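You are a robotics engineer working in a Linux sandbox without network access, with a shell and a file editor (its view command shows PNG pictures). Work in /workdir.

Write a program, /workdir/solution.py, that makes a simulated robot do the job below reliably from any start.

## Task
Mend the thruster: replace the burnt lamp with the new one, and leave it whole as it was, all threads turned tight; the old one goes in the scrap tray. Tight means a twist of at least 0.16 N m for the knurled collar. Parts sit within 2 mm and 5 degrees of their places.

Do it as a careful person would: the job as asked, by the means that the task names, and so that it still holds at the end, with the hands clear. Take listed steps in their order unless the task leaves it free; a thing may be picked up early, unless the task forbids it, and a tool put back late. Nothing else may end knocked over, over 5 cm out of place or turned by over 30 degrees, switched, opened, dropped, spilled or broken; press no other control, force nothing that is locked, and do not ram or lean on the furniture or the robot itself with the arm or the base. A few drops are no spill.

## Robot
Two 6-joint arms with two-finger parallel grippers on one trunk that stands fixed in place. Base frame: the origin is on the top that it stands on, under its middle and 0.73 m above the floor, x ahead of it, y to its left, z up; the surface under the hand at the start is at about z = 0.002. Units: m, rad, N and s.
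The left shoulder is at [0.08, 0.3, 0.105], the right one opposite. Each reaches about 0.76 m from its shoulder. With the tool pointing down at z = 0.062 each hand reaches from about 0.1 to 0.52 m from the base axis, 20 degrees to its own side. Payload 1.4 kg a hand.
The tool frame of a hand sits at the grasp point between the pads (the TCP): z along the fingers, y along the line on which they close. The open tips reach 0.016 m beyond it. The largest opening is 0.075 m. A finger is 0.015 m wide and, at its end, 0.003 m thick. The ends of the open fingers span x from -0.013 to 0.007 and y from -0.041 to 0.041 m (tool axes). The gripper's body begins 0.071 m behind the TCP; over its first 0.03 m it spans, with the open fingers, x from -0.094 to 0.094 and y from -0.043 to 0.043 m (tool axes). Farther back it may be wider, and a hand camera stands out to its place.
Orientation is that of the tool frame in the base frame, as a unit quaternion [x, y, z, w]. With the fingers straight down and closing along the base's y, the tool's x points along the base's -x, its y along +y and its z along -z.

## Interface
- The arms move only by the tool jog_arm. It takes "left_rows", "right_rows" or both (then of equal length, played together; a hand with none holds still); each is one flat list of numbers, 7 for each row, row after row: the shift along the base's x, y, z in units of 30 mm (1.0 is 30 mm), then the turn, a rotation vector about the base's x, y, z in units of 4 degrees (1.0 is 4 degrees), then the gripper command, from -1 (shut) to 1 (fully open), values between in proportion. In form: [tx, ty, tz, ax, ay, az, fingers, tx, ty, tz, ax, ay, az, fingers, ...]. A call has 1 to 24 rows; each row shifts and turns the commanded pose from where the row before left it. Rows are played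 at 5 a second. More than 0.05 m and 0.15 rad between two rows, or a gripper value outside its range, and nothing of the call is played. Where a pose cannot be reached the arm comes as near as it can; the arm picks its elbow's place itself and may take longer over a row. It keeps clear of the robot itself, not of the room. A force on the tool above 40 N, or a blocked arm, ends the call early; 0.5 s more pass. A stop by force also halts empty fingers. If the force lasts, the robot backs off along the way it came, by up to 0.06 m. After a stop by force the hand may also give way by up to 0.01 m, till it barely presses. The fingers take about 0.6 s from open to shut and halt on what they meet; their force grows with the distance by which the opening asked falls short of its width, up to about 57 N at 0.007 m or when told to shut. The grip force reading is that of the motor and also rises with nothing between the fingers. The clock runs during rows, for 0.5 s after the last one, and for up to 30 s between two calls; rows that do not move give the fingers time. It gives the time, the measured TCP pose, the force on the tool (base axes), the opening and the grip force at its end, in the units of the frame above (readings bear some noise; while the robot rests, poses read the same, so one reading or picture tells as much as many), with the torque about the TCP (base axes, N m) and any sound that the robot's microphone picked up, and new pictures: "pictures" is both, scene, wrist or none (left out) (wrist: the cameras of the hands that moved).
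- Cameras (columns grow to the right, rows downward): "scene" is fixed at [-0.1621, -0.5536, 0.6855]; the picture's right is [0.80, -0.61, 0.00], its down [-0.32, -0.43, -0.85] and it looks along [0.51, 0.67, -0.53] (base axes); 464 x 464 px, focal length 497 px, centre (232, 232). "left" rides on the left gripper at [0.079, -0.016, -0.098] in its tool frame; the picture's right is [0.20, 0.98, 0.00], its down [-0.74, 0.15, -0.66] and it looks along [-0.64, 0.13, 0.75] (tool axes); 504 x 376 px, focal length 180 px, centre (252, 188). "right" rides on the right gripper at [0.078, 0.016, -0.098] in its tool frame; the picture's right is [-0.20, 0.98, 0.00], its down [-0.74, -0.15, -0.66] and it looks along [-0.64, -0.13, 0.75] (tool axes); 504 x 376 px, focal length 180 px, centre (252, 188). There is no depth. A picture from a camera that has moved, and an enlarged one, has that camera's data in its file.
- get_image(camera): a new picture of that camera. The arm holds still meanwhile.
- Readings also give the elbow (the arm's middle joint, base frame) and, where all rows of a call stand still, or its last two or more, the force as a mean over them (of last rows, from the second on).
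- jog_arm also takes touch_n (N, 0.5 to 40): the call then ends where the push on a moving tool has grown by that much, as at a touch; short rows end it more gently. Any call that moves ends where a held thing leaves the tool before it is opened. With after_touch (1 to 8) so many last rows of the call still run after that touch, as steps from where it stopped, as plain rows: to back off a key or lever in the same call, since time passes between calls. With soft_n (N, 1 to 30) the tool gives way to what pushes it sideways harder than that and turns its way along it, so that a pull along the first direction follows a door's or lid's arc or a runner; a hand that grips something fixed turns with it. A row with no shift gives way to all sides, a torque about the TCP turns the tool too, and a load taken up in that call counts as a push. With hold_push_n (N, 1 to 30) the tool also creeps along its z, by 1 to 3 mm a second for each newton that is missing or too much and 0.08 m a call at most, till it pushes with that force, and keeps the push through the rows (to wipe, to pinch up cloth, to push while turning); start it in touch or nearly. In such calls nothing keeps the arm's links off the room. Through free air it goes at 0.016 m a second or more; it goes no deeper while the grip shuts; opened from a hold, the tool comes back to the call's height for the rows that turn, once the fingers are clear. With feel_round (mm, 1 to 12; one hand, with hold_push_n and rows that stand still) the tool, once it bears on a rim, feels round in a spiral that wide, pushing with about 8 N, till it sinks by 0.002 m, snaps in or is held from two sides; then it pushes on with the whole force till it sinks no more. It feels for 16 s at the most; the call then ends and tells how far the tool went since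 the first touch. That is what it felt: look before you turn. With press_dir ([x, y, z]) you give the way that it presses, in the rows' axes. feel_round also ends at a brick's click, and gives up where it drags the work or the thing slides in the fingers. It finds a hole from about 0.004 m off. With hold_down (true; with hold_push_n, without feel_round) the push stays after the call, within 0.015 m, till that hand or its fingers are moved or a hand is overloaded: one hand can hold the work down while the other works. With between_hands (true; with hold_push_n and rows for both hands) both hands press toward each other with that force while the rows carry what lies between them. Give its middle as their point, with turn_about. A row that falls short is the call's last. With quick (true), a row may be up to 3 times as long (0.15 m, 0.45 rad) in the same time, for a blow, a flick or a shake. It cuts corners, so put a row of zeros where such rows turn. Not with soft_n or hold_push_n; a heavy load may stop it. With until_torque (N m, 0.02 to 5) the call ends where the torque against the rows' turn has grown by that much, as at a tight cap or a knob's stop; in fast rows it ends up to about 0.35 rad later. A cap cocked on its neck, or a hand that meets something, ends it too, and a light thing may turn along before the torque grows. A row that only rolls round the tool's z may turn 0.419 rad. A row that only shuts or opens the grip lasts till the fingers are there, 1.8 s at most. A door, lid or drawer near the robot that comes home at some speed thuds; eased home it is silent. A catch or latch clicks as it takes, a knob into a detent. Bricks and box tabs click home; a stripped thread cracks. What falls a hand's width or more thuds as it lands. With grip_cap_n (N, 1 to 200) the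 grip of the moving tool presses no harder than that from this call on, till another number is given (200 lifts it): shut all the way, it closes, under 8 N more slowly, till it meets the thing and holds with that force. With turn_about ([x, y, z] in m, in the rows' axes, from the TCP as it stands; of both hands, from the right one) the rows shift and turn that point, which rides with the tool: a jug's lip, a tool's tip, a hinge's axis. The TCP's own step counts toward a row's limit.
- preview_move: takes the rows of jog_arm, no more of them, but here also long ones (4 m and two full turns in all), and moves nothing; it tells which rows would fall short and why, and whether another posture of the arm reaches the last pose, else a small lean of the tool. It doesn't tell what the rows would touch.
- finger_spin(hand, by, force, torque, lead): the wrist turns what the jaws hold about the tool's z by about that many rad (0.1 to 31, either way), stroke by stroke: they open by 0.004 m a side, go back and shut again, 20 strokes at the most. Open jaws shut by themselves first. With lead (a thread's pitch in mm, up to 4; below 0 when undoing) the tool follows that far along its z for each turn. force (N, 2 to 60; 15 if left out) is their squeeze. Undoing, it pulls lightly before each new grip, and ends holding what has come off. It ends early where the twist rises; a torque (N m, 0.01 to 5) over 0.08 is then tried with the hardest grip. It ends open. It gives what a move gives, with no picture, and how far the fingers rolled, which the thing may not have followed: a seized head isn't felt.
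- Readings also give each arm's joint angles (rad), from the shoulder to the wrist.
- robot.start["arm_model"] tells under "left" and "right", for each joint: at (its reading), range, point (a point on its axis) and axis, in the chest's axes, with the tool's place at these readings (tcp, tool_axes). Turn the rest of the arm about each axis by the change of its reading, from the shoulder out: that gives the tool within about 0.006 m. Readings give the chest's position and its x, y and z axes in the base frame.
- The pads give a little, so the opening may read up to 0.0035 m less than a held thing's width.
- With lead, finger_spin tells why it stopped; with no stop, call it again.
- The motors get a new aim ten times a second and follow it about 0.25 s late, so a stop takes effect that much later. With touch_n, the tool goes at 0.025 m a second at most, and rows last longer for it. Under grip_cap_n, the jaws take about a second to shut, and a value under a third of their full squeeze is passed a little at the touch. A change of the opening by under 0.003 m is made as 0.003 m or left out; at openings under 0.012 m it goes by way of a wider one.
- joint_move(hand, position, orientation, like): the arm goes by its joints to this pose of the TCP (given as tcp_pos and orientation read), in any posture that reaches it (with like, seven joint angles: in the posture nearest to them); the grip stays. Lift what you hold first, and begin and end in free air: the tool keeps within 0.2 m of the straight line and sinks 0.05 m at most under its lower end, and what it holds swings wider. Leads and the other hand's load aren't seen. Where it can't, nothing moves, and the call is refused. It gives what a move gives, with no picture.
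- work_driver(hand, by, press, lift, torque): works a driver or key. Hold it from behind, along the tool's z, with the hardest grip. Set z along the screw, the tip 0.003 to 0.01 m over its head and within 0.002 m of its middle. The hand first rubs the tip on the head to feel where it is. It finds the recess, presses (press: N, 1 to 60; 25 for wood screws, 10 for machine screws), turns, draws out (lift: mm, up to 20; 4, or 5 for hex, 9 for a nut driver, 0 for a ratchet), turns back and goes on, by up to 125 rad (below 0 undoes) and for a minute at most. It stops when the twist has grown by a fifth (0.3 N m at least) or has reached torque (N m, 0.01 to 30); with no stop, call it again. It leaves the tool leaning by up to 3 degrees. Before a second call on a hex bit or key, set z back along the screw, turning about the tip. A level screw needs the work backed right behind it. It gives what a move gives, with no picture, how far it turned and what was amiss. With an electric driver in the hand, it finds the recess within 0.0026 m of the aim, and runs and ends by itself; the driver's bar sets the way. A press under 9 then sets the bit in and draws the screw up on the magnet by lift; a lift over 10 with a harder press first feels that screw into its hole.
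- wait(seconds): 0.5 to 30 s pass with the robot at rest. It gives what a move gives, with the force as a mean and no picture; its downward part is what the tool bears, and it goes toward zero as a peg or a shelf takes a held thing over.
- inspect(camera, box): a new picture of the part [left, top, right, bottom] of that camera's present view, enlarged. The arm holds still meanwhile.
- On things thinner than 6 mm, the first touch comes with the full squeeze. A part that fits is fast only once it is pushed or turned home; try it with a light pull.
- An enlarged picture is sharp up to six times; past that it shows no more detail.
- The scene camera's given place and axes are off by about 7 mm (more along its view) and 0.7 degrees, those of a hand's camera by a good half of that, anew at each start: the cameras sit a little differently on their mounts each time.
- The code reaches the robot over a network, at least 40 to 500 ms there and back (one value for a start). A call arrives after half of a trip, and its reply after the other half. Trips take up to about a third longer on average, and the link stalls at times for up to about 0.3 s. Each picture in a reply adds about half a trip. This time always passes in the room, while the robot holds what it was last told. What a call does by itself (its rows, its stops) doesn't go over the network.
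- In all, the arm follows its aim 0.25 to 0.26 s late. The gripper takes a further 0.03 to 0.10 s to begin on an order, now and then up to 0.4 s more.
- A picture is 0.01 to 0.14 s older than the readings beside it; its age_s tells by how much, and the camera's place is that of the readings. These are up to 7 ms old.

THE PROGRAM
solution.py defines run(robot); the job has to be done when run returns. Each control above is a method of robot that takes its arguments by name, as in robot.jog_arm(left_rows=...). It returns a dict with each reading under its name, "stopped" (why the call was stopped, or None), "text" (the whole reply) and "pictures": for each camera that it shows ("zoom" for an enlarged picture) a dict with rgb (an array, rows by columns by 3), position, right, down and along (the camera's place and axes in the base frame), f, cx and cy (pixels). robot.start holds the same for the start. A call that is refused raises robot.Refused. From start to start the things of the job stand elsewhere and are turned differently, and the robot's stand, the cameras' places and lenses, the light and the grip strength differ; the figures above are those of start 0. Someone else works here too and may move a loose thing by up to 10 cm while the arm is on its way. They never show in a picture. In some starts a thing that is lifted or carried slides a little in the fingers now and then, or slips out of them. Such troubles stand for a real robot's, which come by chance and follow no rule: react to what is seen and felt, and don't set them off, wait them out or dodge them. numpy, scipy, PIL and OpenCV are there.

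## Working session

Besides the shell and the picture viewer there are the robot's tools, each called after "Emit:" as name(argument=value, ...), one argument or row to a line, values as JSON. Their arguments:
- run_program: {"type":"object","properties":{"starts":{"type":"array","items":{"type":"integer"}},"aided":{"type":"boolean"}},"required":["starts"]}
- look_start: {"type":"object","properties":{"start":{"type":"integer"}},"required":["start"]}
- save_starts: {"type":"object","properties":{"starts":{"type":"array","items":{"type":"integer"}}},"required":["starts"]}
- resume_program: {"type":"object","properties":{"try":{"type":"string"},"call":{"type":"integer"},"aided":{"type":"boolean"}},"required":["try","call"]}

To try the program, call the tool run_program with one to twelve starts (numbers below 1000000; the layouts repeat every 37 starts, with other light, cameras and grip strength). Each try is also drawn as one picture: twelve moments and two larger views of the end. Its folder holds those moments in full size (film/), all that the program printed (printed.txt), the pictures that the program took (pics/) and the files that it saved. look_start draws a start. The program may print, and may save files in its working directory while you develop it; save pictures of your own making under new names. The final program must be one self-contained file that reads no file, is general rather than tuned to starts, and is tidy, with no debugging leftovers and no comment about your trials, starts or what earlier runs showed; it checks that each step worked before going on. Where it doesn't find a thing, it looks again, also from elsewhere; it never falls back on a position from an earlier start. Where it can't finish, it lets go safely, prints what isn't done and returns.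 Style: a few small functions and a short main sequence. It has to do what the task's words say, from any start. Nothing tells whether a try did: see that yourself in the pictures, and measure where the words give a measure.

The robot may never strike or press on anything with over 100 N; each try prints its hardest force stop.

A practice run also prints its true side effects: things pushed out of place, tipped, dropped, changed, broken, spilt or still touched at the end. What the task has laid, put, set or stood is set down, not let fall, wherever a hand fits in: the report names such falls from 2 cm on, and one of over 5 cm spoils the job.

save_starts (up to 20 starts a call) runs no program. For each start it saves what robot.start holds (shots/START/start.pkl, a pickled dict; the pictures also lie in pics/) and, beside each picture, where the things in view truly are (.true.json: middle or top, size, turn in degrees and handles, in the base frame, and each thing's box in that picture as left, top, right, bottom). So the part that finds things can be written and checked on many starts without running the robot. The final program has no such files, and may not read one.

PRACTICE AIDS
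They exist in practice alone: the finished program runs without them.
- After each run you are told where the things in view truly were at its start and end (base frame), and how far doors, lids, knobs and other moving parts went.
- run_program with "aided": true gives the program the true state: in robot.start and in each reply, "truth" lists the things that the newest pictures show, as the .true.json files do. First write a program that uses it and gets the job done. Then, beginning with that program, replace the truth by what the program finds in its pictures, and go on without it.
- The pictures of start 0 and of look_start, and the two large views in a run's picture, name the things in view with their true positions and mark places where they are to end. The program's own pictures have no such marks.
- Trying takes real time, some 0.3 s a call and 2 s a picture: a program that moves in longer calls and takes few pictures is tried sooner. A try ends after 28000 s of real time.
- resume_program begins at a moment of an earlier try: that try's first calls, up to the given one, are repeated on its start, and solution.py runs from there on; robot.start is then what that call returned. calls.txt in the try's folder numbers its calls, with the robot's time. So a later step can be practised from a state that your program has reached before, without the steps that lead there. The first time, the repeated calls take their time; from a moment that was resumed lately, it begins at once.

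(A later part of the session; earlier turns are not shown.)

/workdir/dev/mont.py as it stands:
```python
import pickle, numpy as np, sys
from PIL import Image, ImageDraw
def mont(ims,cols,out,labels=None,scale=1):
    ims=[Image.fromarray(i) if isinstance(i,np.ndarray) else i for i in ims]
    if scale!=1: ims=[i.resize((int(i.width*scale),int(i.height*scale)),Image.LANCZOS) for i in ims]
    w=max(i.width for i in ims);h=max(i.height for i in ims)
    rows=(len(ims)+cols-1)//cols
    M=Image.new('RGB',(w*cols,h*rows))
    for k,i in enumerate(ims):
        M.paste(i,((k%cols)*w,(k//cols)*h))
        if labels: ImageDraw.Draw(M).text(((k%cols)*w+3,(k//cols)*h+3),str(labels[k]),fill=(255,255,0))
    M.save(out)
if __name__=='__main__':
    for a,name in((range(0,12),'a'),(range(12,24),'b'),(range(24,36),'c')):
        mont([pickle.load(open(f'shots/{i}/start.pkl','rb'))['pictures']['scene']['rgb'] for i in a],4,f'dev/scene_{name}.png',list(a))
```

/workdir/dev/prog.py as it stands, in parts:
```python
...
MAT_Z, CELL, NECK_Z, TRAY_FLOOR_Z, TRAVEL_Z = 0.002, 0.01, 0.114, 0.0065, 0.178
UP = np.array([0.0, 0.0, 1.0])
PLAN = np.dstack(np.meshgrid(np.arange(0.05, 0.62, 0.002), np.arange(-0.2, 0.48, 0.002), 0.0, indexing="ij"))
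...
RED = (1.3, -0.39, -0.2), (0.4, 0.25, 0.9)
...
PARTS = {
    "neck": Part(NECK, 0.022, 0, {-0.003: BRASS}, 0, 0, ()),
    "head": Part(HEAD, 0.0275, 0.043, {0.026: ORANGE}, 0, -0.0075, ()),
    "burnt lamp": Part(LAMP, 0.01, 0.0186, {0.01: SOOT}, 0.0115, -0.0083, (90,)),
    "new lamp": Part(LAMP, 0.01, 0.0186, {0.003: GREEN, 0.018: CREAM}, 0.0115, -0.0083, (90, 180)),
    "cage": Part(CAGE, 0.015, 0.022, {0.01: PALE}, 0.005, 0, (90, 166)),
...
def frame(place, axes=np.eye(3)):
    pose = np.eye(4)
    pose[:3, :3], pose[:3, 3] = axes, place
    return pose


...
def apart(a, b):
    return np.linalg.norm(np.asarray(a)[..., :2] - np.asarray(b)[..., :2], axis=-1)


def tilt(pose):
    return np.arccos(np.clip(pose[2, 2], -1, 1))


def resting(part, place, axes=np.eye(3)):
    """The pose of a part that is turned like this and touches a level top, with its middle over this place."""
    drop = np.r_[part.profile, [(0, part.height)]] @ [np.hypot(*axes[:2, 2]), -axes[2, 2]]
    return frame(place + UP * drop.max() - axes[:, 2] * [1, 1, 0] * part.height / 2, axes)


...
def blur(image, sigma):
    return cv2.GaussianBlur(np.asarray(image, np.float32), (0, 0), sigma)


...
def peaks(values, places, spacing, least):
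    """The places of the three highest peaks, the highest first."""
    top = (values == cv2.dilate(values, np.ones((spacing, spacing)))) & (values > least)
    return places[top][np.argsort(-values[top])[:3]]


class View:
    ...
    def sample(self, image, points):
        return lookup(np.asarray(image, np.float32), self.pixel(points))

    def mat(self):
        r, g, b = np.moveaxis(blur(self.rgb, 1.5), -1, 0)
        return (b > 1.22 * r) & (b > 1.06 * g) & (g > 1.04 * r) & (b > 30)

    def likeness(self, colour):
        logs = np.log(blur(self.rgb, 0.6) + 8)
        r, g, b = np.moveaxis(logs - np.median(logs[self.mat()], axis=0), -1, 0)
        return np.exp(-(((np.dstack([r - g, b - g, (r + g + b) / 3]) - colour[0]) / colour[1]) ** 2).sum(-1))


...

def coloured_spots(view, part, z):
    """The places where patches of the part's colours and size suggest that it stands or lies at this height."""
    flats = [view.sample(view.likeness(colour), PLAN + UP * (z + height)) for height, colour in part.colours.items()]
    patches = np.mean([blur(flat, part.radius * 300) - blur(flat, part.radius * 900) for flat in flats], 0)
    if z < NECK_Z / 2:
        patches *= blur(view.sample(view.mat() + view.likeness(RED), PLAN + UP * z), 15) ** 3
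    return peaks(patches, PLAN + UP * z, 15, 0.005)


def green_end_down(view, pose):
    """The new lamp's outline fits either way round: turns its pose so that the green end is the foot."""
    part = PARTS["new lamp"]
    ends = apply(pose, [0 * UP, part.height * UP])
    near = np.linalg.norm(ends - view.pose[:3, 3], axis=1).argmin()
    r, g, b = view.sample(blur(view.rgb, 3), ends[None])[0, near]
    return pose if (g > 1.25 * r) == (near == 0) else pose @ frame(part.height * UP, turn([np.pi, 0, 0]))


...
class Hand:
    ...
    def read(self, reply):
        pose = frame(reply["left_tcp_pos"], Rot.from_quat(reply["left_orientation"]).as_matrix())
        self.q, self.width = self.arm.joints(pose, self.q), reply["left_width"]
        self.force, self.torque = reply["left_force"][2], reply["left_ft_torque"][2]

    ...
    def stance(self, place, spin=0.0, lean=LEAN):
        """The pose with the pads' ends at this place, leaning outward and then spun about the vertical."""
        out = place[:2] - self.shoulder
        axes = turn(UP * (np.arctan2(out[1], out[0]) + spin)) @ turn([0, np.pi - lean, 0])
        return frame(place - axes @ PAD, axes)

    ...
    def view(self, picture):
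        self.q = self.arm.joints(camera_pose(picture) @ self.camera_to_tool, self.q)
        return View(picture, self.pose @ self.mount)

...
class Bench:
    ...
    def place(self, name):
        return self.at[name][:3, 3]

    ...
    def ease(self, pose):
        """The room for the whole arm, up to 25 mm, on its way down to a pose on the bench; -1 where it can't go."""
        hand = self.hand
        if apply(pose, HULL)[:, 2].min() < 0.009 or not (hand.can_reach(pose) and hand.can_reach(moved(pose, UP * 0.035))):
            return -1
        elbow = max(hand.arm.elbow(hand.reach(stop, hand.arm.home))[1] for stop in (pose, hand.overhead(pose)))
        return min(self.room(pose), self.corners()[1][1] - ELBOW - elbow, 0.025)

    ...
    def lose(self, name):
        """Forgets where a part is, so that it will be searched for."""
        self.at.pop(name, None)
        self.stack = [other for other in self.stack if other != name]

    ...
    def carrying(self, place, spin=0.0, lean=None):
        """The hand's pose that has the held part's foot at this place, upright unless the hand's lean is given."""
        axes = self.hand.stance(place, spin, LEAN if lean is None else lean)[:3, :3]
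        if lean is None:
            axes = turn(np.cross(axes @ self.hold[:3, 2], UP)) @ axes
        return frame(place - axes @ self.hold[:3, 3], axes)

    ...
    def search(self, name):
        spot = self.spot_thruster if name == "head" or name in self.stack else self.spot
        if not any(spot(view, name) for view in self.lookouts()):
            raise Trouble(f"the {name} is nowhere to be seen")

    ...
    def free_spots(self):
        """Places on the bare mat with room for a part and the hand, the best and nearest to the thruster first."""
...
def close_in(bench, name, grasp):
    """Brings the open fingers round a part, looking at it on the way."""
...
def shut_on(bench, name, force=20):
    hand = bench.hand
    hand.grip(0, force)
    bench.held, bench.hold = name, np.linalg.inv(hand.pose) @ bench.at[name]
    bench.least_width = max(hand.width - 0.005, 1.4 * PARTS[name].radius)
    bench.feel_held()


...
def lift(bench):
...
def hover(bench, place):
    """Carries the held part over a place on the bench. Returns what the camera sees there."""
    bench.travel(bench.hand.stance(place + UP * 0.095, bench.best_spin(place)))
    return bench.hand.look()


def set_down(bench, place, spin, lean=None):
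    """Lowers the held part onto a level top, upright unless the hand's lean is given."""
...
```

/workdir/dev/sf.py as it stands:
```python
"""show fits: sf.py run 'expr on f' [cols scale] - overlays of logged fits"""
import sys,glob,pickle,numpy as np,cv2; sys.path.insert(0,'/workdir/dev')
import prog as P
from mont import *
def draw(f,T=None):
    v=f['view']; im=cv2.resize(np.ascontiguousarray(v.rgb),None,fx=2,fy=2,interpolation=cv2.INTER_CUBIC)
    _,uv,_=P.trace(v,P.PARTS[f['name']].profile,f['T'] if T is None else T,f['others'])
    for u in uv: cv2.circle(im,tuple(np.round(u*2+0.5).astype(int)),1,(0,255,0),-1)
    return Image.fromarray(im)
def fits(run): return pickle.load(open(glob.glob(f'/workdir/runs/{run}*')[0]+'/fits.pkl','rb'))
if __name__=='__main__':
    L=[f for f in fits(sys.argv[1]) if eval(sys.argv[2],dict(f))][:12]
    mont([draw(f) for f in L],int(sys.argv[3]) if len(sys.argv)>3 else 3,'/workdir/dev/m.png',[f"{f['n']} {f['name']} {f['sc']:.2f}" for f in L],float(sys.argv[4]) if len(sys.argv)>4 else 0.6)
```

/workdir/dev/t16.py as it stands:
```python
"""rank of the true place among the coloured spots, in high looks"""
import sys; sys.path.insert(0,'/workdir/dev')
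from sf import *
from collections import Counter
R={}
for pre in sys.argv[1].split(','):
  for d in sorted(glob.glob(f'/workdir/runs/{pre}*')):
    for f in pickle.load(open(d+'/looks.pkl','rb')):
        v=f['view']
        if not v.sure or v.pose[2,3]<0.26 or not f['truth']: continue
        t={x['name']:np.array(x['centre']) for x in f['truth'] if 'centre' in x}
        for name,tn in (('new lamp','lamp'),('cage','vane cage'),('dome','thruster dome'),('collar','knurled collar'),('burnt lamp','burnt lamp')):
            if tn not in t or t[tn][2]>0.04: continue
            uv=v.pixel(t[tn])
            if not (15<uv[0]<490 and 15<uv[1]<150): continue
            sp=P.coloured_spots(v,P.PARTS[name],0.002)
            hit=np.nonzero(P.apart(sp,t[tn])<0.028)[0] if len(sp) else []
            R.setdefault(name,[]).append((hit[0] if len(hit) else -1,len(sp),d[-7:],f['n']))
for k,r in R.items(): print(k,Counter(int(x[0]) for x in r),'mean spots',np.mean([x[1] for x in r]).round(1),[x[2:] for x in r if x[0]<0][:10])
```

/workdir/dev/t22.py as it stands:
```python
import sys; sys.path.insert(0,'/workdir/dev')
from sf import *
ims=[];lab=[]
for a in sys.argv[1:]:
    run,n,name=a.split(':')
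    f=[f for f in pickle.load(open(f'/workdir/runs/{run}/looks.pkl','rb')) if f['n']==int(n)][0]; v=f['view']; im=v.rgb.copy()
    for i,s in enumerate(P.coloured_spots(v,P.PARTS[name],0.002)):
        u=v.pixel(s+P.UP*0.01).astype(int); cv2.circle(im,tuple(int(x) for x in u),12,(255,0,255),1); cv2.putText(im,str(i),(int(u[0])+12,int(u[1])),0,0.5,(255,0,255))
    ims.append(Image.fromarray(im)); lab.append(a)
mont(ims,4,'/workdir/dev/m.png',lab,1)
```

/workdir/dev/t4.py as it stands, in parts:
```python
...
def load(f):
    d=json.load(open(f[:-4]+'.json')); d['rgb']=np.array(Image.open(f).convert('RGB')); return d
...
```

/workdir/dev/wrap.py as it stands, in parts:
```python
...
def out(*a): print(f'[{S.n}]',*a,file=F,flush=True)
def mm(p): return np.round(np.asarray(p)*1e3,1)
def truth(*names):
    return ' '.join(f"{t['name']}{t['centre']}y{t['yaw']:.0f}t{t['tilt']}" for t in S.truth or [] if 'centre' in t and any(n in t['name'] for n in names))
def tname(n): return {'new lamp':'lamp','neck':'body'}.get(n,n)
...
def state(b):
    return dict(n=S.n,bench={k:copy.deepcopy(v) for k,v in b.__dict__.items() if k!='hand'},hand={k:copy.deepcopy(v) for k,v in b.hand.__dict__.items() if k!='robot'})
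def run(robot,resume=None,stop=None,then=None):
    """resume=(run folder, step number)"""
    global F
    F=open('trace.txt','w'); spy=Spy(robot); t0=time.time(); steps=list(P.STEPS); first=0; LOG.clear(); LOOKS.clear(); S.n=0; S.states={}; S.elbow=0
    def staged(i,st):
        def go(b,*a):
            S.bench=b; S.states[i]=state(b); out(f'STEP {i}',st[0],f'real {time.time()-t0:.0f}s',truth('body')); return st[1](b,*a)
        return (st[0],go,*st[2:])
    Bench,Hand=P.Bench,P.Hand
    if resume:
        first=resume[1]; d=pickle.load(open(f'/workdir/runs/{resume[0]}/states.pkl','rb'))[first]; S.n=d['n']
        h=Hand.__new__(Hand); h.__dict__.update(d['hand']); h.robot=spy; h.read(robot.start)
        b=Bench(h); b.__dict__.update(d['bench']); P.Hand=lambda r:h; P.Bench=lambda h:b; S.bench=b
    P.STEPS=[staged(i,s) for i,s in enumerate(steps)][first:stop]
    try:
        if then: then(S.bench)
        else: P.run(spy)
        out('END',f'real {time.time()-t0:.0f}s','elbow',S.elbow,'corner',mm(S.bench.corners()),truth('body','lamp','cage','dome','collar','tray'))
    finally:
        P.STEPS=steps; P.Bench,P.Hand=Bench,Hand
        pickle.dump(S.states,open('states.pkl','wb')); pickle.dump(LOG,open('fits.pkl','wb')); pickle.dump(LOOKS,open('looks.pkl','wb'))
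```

View /workdir/dev/m.png

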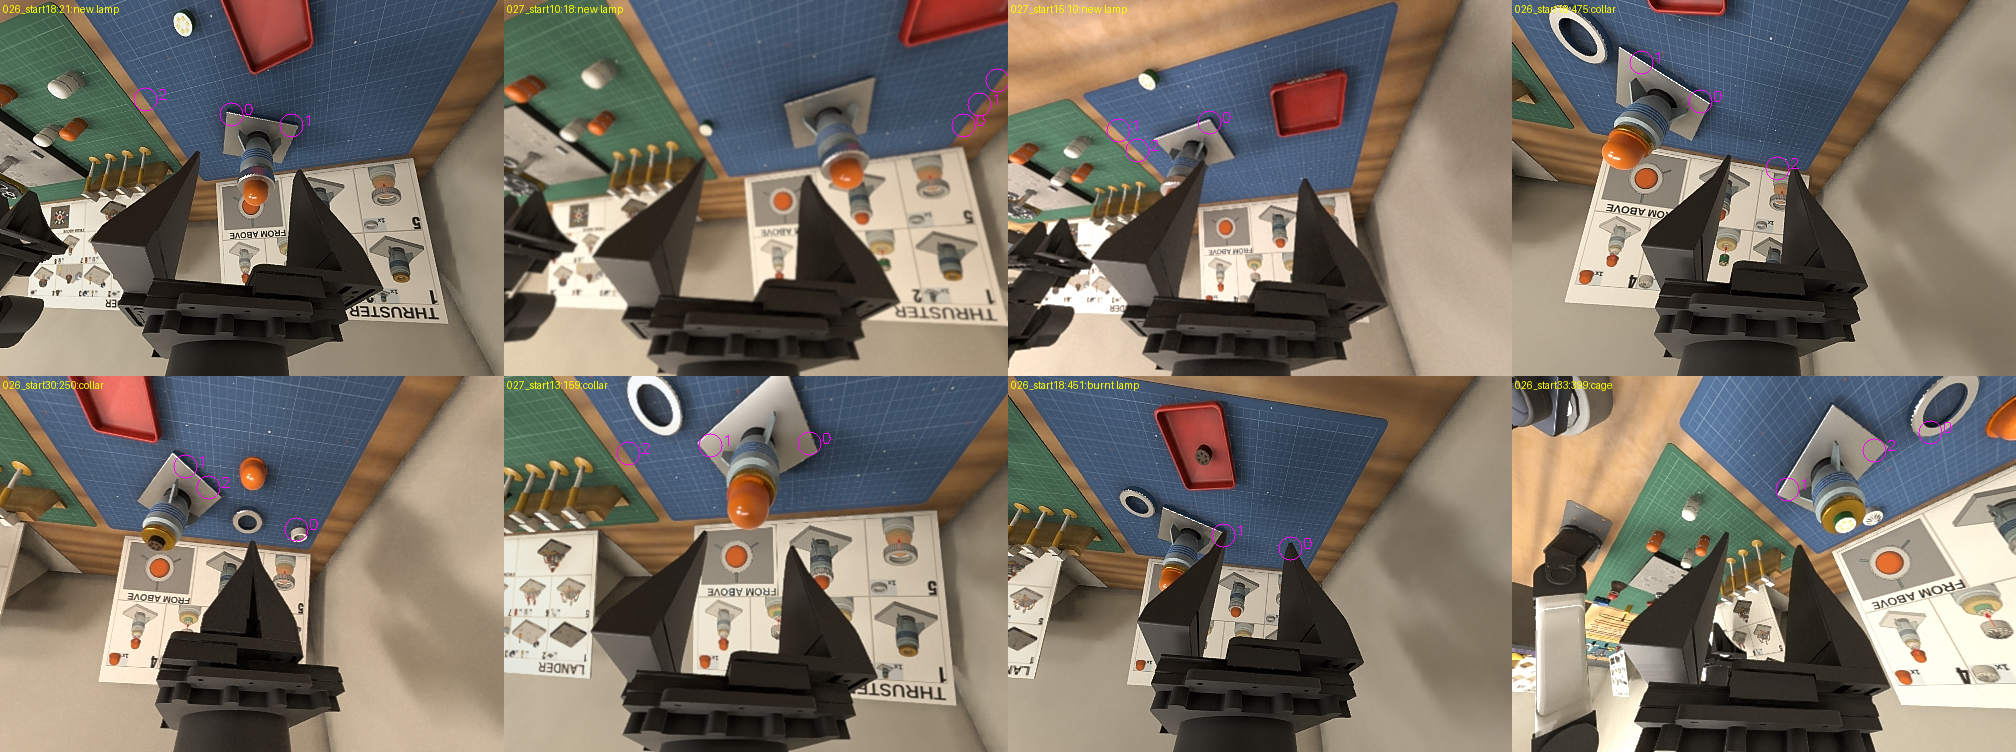

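```bash
cd /workdir; python3 - <<'E'
s=open('dev/prog.py').read()
def between(a,b,new):
    global s
    i=s.index(a); j=s.index(b,i); s=s[:i]+new+s[j:]
between('def coloured_spots','def green_end_down','''def coloured_spots(view, part, z):
    """The places where patches of the part's colours and size suggest that it stands or lies at this height.
    Islands, which have mat or tray all round them, count most."""
    _, labels, boxes, _ = cv2.connectedComponentsWithStats(np.uint8(~view.mat() & (view.likeness(RED) < 0.2)))
    islands = view.sample(boxes[labels, 2:4].max(-1) < 80, PLAN + UP * (z + part.height / 2))
    flats = [view.sample(view.likeness(colour), PLAN + UP * (z + height)) for height, colour in part.colours.items()]
    patches = np.min([blur(flat, part.radius * 300) - blur(flat, part.radius * 900) for flat in flats], 0)
    return peaks(patches + 5 * blur(islands * sum(flats), part.radius * 400), PLAN + UP * z, 15, 0.03)


''')
open('dev/prog.py','w').write(s)
E
python3 dev/t16.py 026,027
cat >> dev/t16.py <<'E'
E
cat > dev/t23.py <<'E'
"""head spotting on logged survey looks"""
import sys; sys.path.insert(0,'/workdir/dev')
from sf import *
for pre in sys.argv[1].split(','):
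  for d in sorted(glob.glob(f'/workdir/runs/{pre}*')):
    L=pickle.load(open(d+'/looks.pkl','rb')); n1=pickle.load(open(d+'/states.pkl','rb')).get(1,{'n':99})['n']; o=[]
    for f in L:
        if f['n']>=n1: break
        t={x['name']:np.array(x['centre']) for x in f['truth'] if 'centre' in x}
        if 'thruster body' not in t: continue
        sp=P.coloured_spots(f['view'],P.PARTS['head'],0.1065); hit=np.nonzero(P.apart(sp,t['thruster body'])<0.028)[0]
        o.append(str(hit[0]) if len(hit) else '-')
    print(d[-7:],''.join(o),end='; ')
E
python3 dev/t23.py 026,027
```

```text
new lamp Counter({0: 68, -1: 4, 1: 3, 2: 1}) mean spots 1.9 [('start18', 12), ('start10', 4), ('_start3', 12), ('_start5', 331)]
collar Counter({0: 30, -1: 4, 1: 2}) mean spots 3.0 [('start18', 151), ('start18', 481), ('start18', 499), ('start18', 517)]
burnt lamp Counter({0: 10, 1: 4, -1: 3}) mean spots 3.0 [('start18', 505), ('start18', 511), ('_start5', 331)]
dome Counter({0: 11}) mean spots 3.0 []
cage Counter({0: 5, -1: 2}) mean spots 3.0 [('start33', 387), ('start33', 399)]
start17 010-; start18 -000; start19 011011; start30 00-00100; start33 0111-101-0; start36 0111; start10 0-10; start11 0-21; start13 -010; start14 0221; start15 0-11; _start2 -011; _start3 -010; _start4 0-11; _start5 1000; _start6 0000; _start8 0011; _start9 0101-102-0; 
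```

```bash
cd /workdir; python3 - <<'E'
s=open('dev/prog.py').read()
s=s.replace("islands = view.sample(boxes[labels, 2:4].max(-1) < 80, PLAN + UP * (z + part.height / 2))","islands = view.sample(boxes[labels, 2:4].max(-1) < 80, PLAN + UP * (z + part.height / 2)) * (z < NECK_Z / 2)")
open('dev/prog.py','w').write(s)
E
python3 dev/t23.py 026,027; python3 dev/t22.py "026_start18:12:new lamp" "027_start10:4:new lamp" "027_start3:12:new lamp" "027_start5:331:new lamp" 026_start18:481:collar 026_start18:499:collar "026_start18:505:burnt lamp" 026_start33:387:cage
```

```text
start17 010-; start18 -000; start19 011011; start30 00-00100; start33 0111-101-0; start36 0111; start10 0-10; start11 0-21; start13 -010; start14 0221; start15 0-11; _start2 -011; _start3 -010; _start4 0-11; _start5 1000; _start6 0000; _start8 0011; _start9 0101-102-0; 
```

View /workdir/dev/m.png

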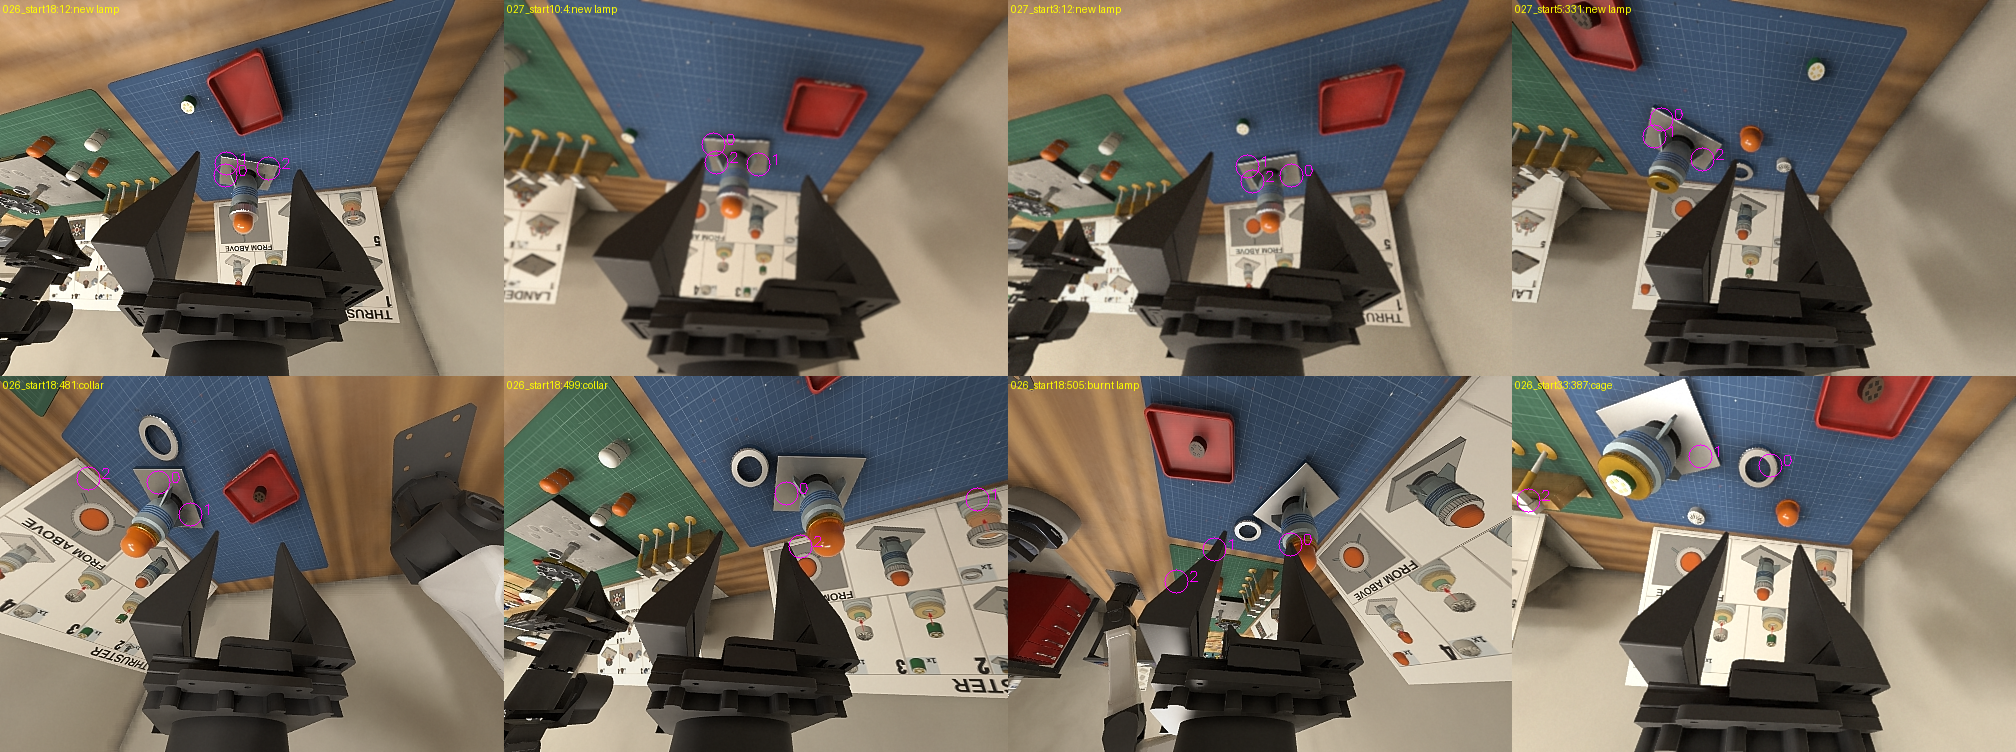

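```bash
cd /workdir; python3 - <<'E'
s=open('dev/prog.py').read()
def between(a,b,new):
    global s
    i=s.index(a); j=s.index(b,i); s=s[:i]+new+s[j:]
between('def coloured_spots','def green_end_down','''def coloured_spots(view, part, z):
    """The places where patches of the part's colours and size suggest that it stands or lies at this height.
    Islands, which have mat or tray all round them, count most."""
    ground = view.sample(view.mat() | (view.likeness(RED) > 0.2), PLAN + UP * (z + part.height / 2))
    _, labels, boxes, _ = cv2.connectedComponentsWithStats(np.uint8(ground < 0.5))
    islands = boxes[labels, 2:4].max(-1) * 0.002 < 2 * (part.radius + part.height)
    flats = [view.sample(view.likeness(colour), PLAN + UP * (z + height)) for height, colour in part.colours.items()]
    patches = np.min([blur(flat, part.radius * 300) - blur(flat, part.radius * 900) for flat in flats], 0)
    return peaks(patches + blur(islands * (1 + 4 * sum(flats)), part.radius * 400), PLAN + UP * z, 15, 0.03)


''')
open('dev/prog.py','w').write(s)
E
python3 dev/t16.py 026,027; python3 dev/t23.py 026,027
```

```text
new lamp Counter({0: 71, 1: 5}) mean spots 2.3 []
collar Counter({0: 30, -1: 6}) mean spots 3.0 [('start18', 151), ('start18', 499), ('start18', 524), ('start30', 304), ('start33', 399), ('start13', 159)]
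burnt lamp Counter({0: 13, -1: 4}) mean spots 3.0 [('start18', 505), ('start18', 511), ('start33', 387), ('_start5', 331)]
dome Counter({0: 10, -1: 1}) mean spots 3.0 [('start30', 310)]
cage Counter({0: 5, -1: 2}) mean spots 3.0 [('start33', 387), ('start33', 399)]
start17 010-; start18 -110; start19 011011; start30 12-00100; start33 0111-001-0; start36 0111; start10 1-10; start11 0-21; start13 -020; start14 0220; start15 0-11; _start2 -121; _start3 -120; _start4 0-11; _start5 1100; _start6 0000; _start8 0011; _start9 0101-102-0; 
```

```bash
cd /workdir; python3 - <<'E'
s=open('dev/prog.py').read()
s=s.replace("    islands = boxes[labels, 2:4].max(-1) * 0.002 < 2 * (part.radius + part.height)\n","    islands = (boxes[labels, 2:4].max(-1) * 0.002 < 2 * (part.radius + part.height)) & (z < NECK_Z / 2)\n")
open('dev/prog.py','w').write(s)
s=open('dev/wrap.py').read()
s=s.replace("def run(robot,resume=None,stop=None,then=None):",'''def topple(b,name,times=1,twist=0):
    """dev only: lays a part on its side (or upside down) and forgets it"""
    h=b.hand; part=P.PARTS[name]; out('TOPPLE',name,times)
    for k in range(times):
        T=b.at[name]; axis=T[:3,2]; mid=b.place(name)+axis*min(part.profile[:,1].max()/2,.012); mid[2]=max(mid[2],.012)
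        gs=[h.stance(mid,s,l)@P.frame(P.UP*.005) for s in np.radians(range(-120,121,10)) for l in np.radians([-40,40])]
        ups=np.array([h.stance(mid,0,l)[2,:3] for l in np.radians([-40,40])])
        g=max((g for g in gs if abs(axis@g[:3,1])<.1),key=lambda g:200*min(b.ease(g),.008)-min(ups@g[:3,:3].T@axis))
        out('   dev grasp ease',mm(b.ease(g)))
        P.close_in(b,name,g); P.shut_on(b,name); P.lift(b)
        lean=max(np.radians([-40,40]),key=lambda l:P.tilt(h.stance(mid,0,l)@b.hold))
        if name in('dome','collar') and k==0: lean*=1.2 if name=='collar' else 1.05
        sp=b.free_spots(); sp=sp[::len(sp)//40+1]
        last=k==times-1
        lay=lambda p,s:b.carrying(P.resting(part,p,(h.stance(p,s,lean)@b.hold)[:3,:3])[:3,3],s,lean)
        spins=np.radians([twist] if last and twist is not None and lean>0 else [-90,90])
        p,s=max(((p,s) for p in sp for s in spins),key=lambda x:10*min(b.ease(lay(*x)),.01)+(0 if last else min(b.ease(h.stance(x[0]+P.UP*.008,x[1],-np.clip(lean,-.69,.69))),.01)))
        P.hover(b,p); P.set_down(b,p,s,lean)
        if name not in b.at: b.search(name)
    out('TOPPLED',truth(tname(name))); b.lose(name)
def run(robot,resume=None,stop=None,then=None,before={}):''')
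s=s.replace("""truth('body')); return st[1](b,*a)""","""truth('body'))
            if i in before: before[i](b); S.states[i+10]=state(b); out(f'STEP {i+10}')
            return st[1](b,*a)""")
s=s.replace("first=resume[1]; d=pickle.load(open(f'/workdir/runs/{resume[0]}/states.pkl','rb'))[first]","first=resume[1]%10; d=pickle.load(open(f'/workdir/runs/{resume[0]}/states.pkl','rb'))[resume[1]]")
open('dev/wrap.py','w').write(s)
E
cat > solution.py <<'E'
import sys; sys.path.insert(0,'/workdir/dev')
import wrap
T=wrap.topple
def run(robot): wrap.run(robot,resume=('027_start6',5),before={5:lambda b:T(b,'new lamp',1,20),6:lambda b:T(b,'cage',2),7:lambda b:T(b,'dome',1,-50),8:lambda b:T(b,'collar',2)})
E
grep STEP runs/027_start6/trace.txt | cut -c1-40
```

```text
[0] STEP 0 find the thruster, the new la
[19] STEP 1 take the collar off real 26s
[160] STEP 2 take the dome off real 187s
[205] STEP 3 take the cage off real 230s
[251] STEP 4 put the burnt lamp in the s
[295] STEP 5 put the new lamp in real 29
[343] STEP 6 put the cage back real 338s
[389] STEP 7 put the dome back real 368s
[441] STEP 8 screw the collar tight real
```

Emit:
resume_program(
  try="027_start6",
  call=295,
  aided=true,
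)

```text
start 6: the program crashed; ended at 652 s after 236 calls; force stops 0; side effects: none; picture: runs/028_start6/film.png
truly, at the start (base frame, m): thruster body middle [0.409, 0.114, 0.058], turned -71.0 degrees; lamp middle [0.306, 0.143, 0.012], turned -130.0 degrees; thruster dome middle [0.409, 0.114, 0.132], turned -71.0 degrees; knurled collar middle [0.409, 0.114, 0.114], turned -71.0 degrees; scrap top [0.3, 0.283, 0.006], turned -90.0 degrees; landing leg middle [0.441, -0.263, 0.044], turned 180.0 degrees; landing leg middle [0.441, -0.219, 0.044], turned -180.0 degrees; white fuel tank middle [0.34, -0.262, 0.024], turned -90.0 degrees; scrap tray middle [0.3, 0.283, 0.013], turned -90.0 degrees; landing leg middle [0.441, -0.175, 0.044], turned -180.0 degrees; orange fuel tank middle [0.34, -0.202, 0.024], turned -90.0 degrees; moon base middle [0.37, -0.412, 0.037], turned -90.0 degrees; orange fuel tank middle [0.27, -0.262, 0.024], turned -90.0 degrees; landing leg middle [0.441, -0.131, 0.044], turned -180.0 degrees; leaflet middle [0.644, 0.183, 0.133], turned -90.0 degrees; leaflet middle [0.644, -0.442, 0.133], turned -90.0 degrees
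truly, at the end (base frame, m): thruster body middle [0.409, 0.114, 0.058], turned -71.0 degrees; lamp middle [0.409, 0.114, 0.115], turned -73.0 degrees; vane cage middle [0.275, 0.178, 0.013], turned -73.0 degrees; thruster dome middle [0.41, 0.243, 0.02], turned -52.0 degrees; knurled collar middle [0.321, 0.033, 0.01], turned -37.0 degrees; burnt lamp middle [0.303, 0.284, 0.016], turned -45.0 degrees; scrap top [0.3, 0.283, 0.006], turned -90.0 degrees; landing leg middle [0.441, -0.263, 0.044], turned 180.0 degrees; landing leg middle [0.441, -0.219, 0.044], turned -180.0 degrees; white fuel tank middle [0.34, -0.262, 0.024], turned -90.0 degrees; landing leg middle [0.441, -0.175, 0.044], turned -180.0 degrees; orange fuel tank middle [0.34, -0.202, 0.024], turned -90.0 degrees; moon base middle [0.37, -0.412, 0.037], turned -90.0 degrees; orange fuel tank middle [0.27, -0.262, 0.024], turned -90.0 degrees; landing leg middle [0.441, -0.131, 0.044], turned -180.0 degrees; scrap tray middle [0.3, 0.283, 0.013], turned -90.0 degrees
Once more: the new lamp sat askew in the fingers.
Once more: the new lamp lay toppled.
Traceback (most recent call last):
  File "solution.py", line 4, in run
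    def run(robot): wrap.run(robot,resume=('027_start6',5),before={5:lambda b:T(b,'new lamp',1,20),6:lambda b:T(b,'cage',2),7:lambda b:T(b,'dome',1,-50),8:lambda b:T(b,'collar',2)})
                    ~~~~~~~~^^^^^^^^^^^^^^^^^^^^^^^^^^^^^^^^^^^^^^^^^^^^^^^^^^^^^^^^^^^^^^^^^^^^^^^^^^^^^^^^^^^^^^^^^^^^^^^^^^^^^^^^^^^^^^^^^^^^^^^^^^^^^^^^^^^^^^^^^^^^^^^^^^^^^^^^^
  File "/workdir/dev/wrap.py", line 123, in run
    else: P.run(spy)
          ~~~~~^^^^^
  File "/workdir/dev/prog.py", line 1052, in run
    step(bench, *arguments)
    ~~~~^^^^^^^^^^^^^^^^^^^
  File "/workdir/dev/wrap.py", line 112, in go
    if i in before: before[i](b); S.states[i+10]=state(b); out(f'STEP {i+10}')
                    ~~~~~~~~~^^^
  File "solution.py", line 4, in <lambda>
    def run(robot): wrap.run(robot,resume=('027_start6',5),before={5:lambda b:T(b,'new lamp',1,20),6:lambda b:T(b,'cage',2),7:lambda b:T(b,'dome',1,-50),8:lambda b:T(b,'collar',2)})
                                                                                                              ~^^^^^^^^^^^^
  File "/workdir/dev/wrap.py", line 94, in topple
    P.close_in(b,name,g); P.shut_on(b,name); P.lift(b)
    ~~~~~~~~~~^^^^^^^^^^
  File "/workdir/dev/prog.py", line 753, in close_in
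    raise Missed(f"the {name} has moved")
prog.Missed: the cage has moved
```

```bash
cd /workdir; grep -v "settle\|   spin" runs/028_start6/trace.txt | sed 's/ (.*//; s/burnt lamp\[[^]]*\]y[-0-9]*t0//' | cut -c1-150; python3 dev/sf.py 028_start6 'n>310 and (T[2,2]<0.9 or sc<0.4) and (sc>0.4 or len(guesses)>1)' 4 0.5
```

```text
[295] STEP 5 put the new lamp in real 0s thruster body[0.409, 0.114, 0.058]y-71t0
[295] TOPPLE new lamp 1
[295]    dev grasp ease 25.0
[301]    look True [-10.   -2.   -1.8] [-0.3 -1.6 -0.7] bias [ 0.2 -2.8  3.5  1.1  0.6  7.2]
[302]    fit new lamp [296.1 150.1   0.5] d[-0.4  0.3 -1.5] tilt1@-5 sc0.61 
[305]    fit new lamp [297.2 149.6   0.4] d[ 1.1 -0.6 -0.1] tilt3@158 sc0.63 
[308]    fit new lamp [297.2 149.4   0.4] d[-0.1 -0.2  0. ] tilt3@149 sc0.55 
[317]   shut_on new lamp w0.019 T-1.7 lamp[0.311, 0.134, 0.012]y-130t1 
[333]    steer 16 left -0.7
[334]    fit new lamp [298.6 146.1  37. ] d[ 1.9 -3.3  0.9] tilt3@-171 sc0.31 hold[-6.1 -3.8 19.5][37.2  0.6]
[334]    fit new lamp [300.3 148.   43.9] x35 tilt12@-169 sc0.32 hold[ 0.1 -4.6 15.8][28.  -2.1]
[339]    set_down [270. 110.   2.] 20 40
[342]    fit new lamp [281.8 114.6  36.6] d[4.2 6.  0.4] tilt80@160 sc0.44 hold[-9.3  0.8 20.5][40.3 -2. ]
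[342]    fit new lamp [281.2 114.7  38.6] x35 tilt86@159 sc0.47 hold[-10.    0.7  18.6][46.3 -1.5]
[350]    steer 8 left 4.5
[351]   let_go new lamp w0.0319 T0.01 lamp[0.28, 0.104, 0.012]y67t90
[354]    fit new lamp [278.7 107.9  11.7] d[-0.   1.1 -0.2] tilt90@157 sc0.70 
[354] TOPPLED lamp[0.28, 0.104, 0.012]y67t90
[354] STEP 15
[358]    look True [11.   7.5  1.4] [-0.7 -0.6  0.4] bias [-2.6 -2.1  1.3  1.5 -0.7  4.1]
[359]    fit new lamp [451.  322.4   2. ] d[-5.   2.4  0. ]  sc0.38 
[359]    fit new lamp [454.1 314.4  22.1] x26 tilt167@6 sc0.59 
[359]    !! flipped
[363]    look True [-0.9 -7.  -6.7] [-0.3  0.1  0.1] bias [-1.7 -2.1  2.8  0.1 -0.8  5.1]
[364]    fit new lamp [462.7 326.7   1.6] d[ 4.7 11.9 -2.3] tilt22@-155 sc0.44 
[364]    fit new lamp [467.5 315.8   1. ] x35 tilt24@-171 sc0.45 
[367]    fit new lamp [466.  315.3  -3.6] d[-1.6 -0.5 -4.6] tilt20@-174 sc0.49 
[367]    fit new lamp [468.3 315.6  -3.2] x35 tilt17@-174 sc0.55 
[370]    fit new lamp [469.1 315.3  -1.9] d[ 0.8 -0.3  1.3] tilt24@-176 sc0.64 
[377]   shut_on new lamp w0.0288 T-0.01 lamp[0.28, 0.104, 0.012]y67t90
[386]    steer 9 left -2.9
[387]    fit new lamp [470.1 310.   36.7] d[ 0.3 -5.   0.7] tilt25@-179 sc0.33 hold[ 1.4 -4.7 28.4][9.7 0.2]
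[387]    fit new lamp [470.1 310.   36.7] x35 tilt25@-179 sc0.33 hold[ 1.4 -4.7 28.4][9.7 0.2]
[391]    look True [-7.4  0.4 -2.1] [ 0.8 -0.1  0.2] bias [-0.8 -3.9  6.2 -1.1  0.2  6. ]
[392]    fit new lamp [396.6 114.3 129.9] d[-2.5 -4.5 -0.6] tilt13@150 sc0.31 hold[ 2.2 -4.7 29.8][5.5 0.1]
[392]    fit new lamp [398.7 113.2 127.4] x35 tilt12@149 sc0.32 hold[ 0.2 -4.7 32.5][4.6 0.3]
[396]    look True [ 4.9 -0.7 13. ] [-0.1 -0.  -0.2] bias [-1.2 -3.1  2.5  1.6  0.   5.5]
[396]    set_down [270. 180.   2.] 0 None
[398]    look True [ 1.5 -0.4 -6.2] [ 0.1 -0.7  0.1] bias [-1.1 -2.9  3.5 -0.   0.5  5.8]
[399]    fit new lamp [269.3 175.1  12.8] d[-1.3 -5.1 -1.9] tilt1@121 sc0.31 hold[ 0.5 -4.7 31. ][8.2 0.1]
[399]    fit new lamp [265.8 177.1  13.1] x35 tilt13@-29 sc0.29 hold[ 4.5 -4.6 31.2][-5.3 -0.1]
[404]    steer 5 left -0.2
[405]   let_go new lamp w0.0418 T0.01 lamp[0.28, 0.104, 0.012]y67t90 
[408]    fit new lamp [263.5 179.8   2. ] d[-6.5 -0.2  0. ]  sc0.23 
[408]    fit new lamp [262.1 199.8   6.4] x26 tilt91@-89 sc0.36 
[412]    look True [1.  4.1 6.6] [-0.8  0.2 -0.4] bias [-2.9 -2.   1.2  1.6 -0.8  4. ]
[413]    fit new lamp [265.5 191.2   2. ] d[1.5 3.2 0. ]  sc0.23 
[413]    fit new lamp [258.7 193.6  20. ] x26 tilt86@-60 sc0.36 
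[414]    fit new lamp [270.9 112.4   2. ] d[-3.1  2.4  0. ]  sc0.25 
[414]    fit new lamp [261.1 115.9  13.5] x26 tilt92@-24 sc0.71 
[414]    !! flipped
[414]    grasp across [264.5 114.2  22.7] z [ 0.5 -0.2 -0.9] ease 25.0 lamp[0.28, 0.104, 0.012]y67t90 
[418]    look True [-14.2  -2.9  -3.4] [ 0.1  0.  -0.5] bias [ 0.2 -3.5  3.   1.8  0.5  6.4]
[419]    fit new lamp [277.7 108.2  12.1] d[-0.4 -0.3 -0.8] tilt88@158 sc0.74 
[422]    fit new lamp [277.9 108.3  12.1] d[ 0.2  0.1 -0. ] tilt88@158 sc0.75 
[425]    fit new lamp [277.8 108.2  12. ] d[-0.1 -0.1 -0. ] tilt89@158 sc0.75 
[433]   shut_on new lamp w0.019 T-0.01 lamp[0.28, 0.105, 0.012]y70t91
[443]    steer 10 left -1.4
[444]    fit new lamp [278.9 108.5  48.6] d[0.8 0.5 0.2] tilt91@159 sc0.56 hold[-7.6  0.6 17.1][60.6 -0.4]
[446]    set_down [260. 100.   2.] -80 -40
[451]    look True [ -4.1   0.2 -10.9] [-0.3 -0.3  0.6] bias [ 0.5 -2.1  4.7 -0.6  0.4  7.9]
[452]    fit new lamp [253.8  98.   18.3] d[-0.1  0.1  0.6] tilt20@57 sc0.60 hold[-7.2  0.5 16.6][60.4 -0.3]
[457]    steer 5 left 4.6
[458]   let_go new lamp w0.0317 T-0.27 lamp[0.267, 0.089, 0.012]y-92t0
[461]    fit new lamp [256.9  96.1   2. ] d[-3.1 -3.9  0. ]  sc0.56 
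[467]    look True [4.6 3.2 9.7] [-0.1 -0.9 -0.9] bias [-0.3 -3.2  3.4  1.1  0.5  6.2]
[468]    fit new lamp [256.7  96.3   3.1] d[-0.2  0.2  1.1] tilt0@-147 sc0.71 
[471]    fit new lamp [256.8  96.1   2.8] d[ 0.1 -0.1 -0.3] tilt0@-122 sc0.58 
[474]    fit new lamp [256.7  95.6   2.9] d[-0.1 -0.5  0.1] tilt0@-157 sc0.62 
[478]   shut_on new lamp w0.019 T0.01 lamp[0.267, 0.089, 0.012]y-92t0
[487]    steer 9 left -0.0
[488]    fit new lamp [258.2  96.5  37.8] d[ 1.   1.1 -0.1] tilt1@-106 sc0.52 hold[ 3.1  0.7 24.9][-15.3  -0.3]
[492]    look True [ 1.2 -1.  -4.4] [-0.3 -0.  -0.3] bias [-0.6 -3.3  4.8 -0.3  0.1  5.9]
[493]    fit new lamp [400.7 119.1 128.1] d[ 0.  -0.2 -0.1] tilt1@28 sc0.54 hold[ 3.   0.6 25. ][-15.3   0.2]
[494]    fit neck [399.  121.5 114. ] d[0.2 0.  0. ]  sc0.55 
[514]    steer 18 left 3.0
[515]   let_go new lamp w0.0319 T-0.02 lamp[0.409, 0.114, 0.115]y-73t0
[518]    fit new lamp [399.1 121.5 105.7] d[ 0. -0.  0.]  sc0.62 
[518] STEP 6 put the cage back real 156s thruster body[0.409, 0.114, 0.058]y-71t0
[518] TOPPLE cage 2
[518]    dev grasp ease -1.5
[523]    look True [ 5.8  0.6 -4.9] [-0.4 -1.1 -0.1] bias [-1.2 -3.1  5.  -2.3  0.2  5.4]
[524]    fit cage [455.  323.4  -2.1] d[-5.5  3.4 -4.1] tilt2@47 sc0.21 
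[524]    fit cage [455.1 326.1  -3.1] x35 tilt10@-80 sc0.32 
[530]    look True [-4.1  4.6 12.1] [-0.4  1.   0.1] bias [-2.9 -2.1  1.3  1.5 -0.7  4. ]
[531]    fit cage [265.5 184.7   2. ] d[-0.5 -1.3  0. ]  sc0.94 
```

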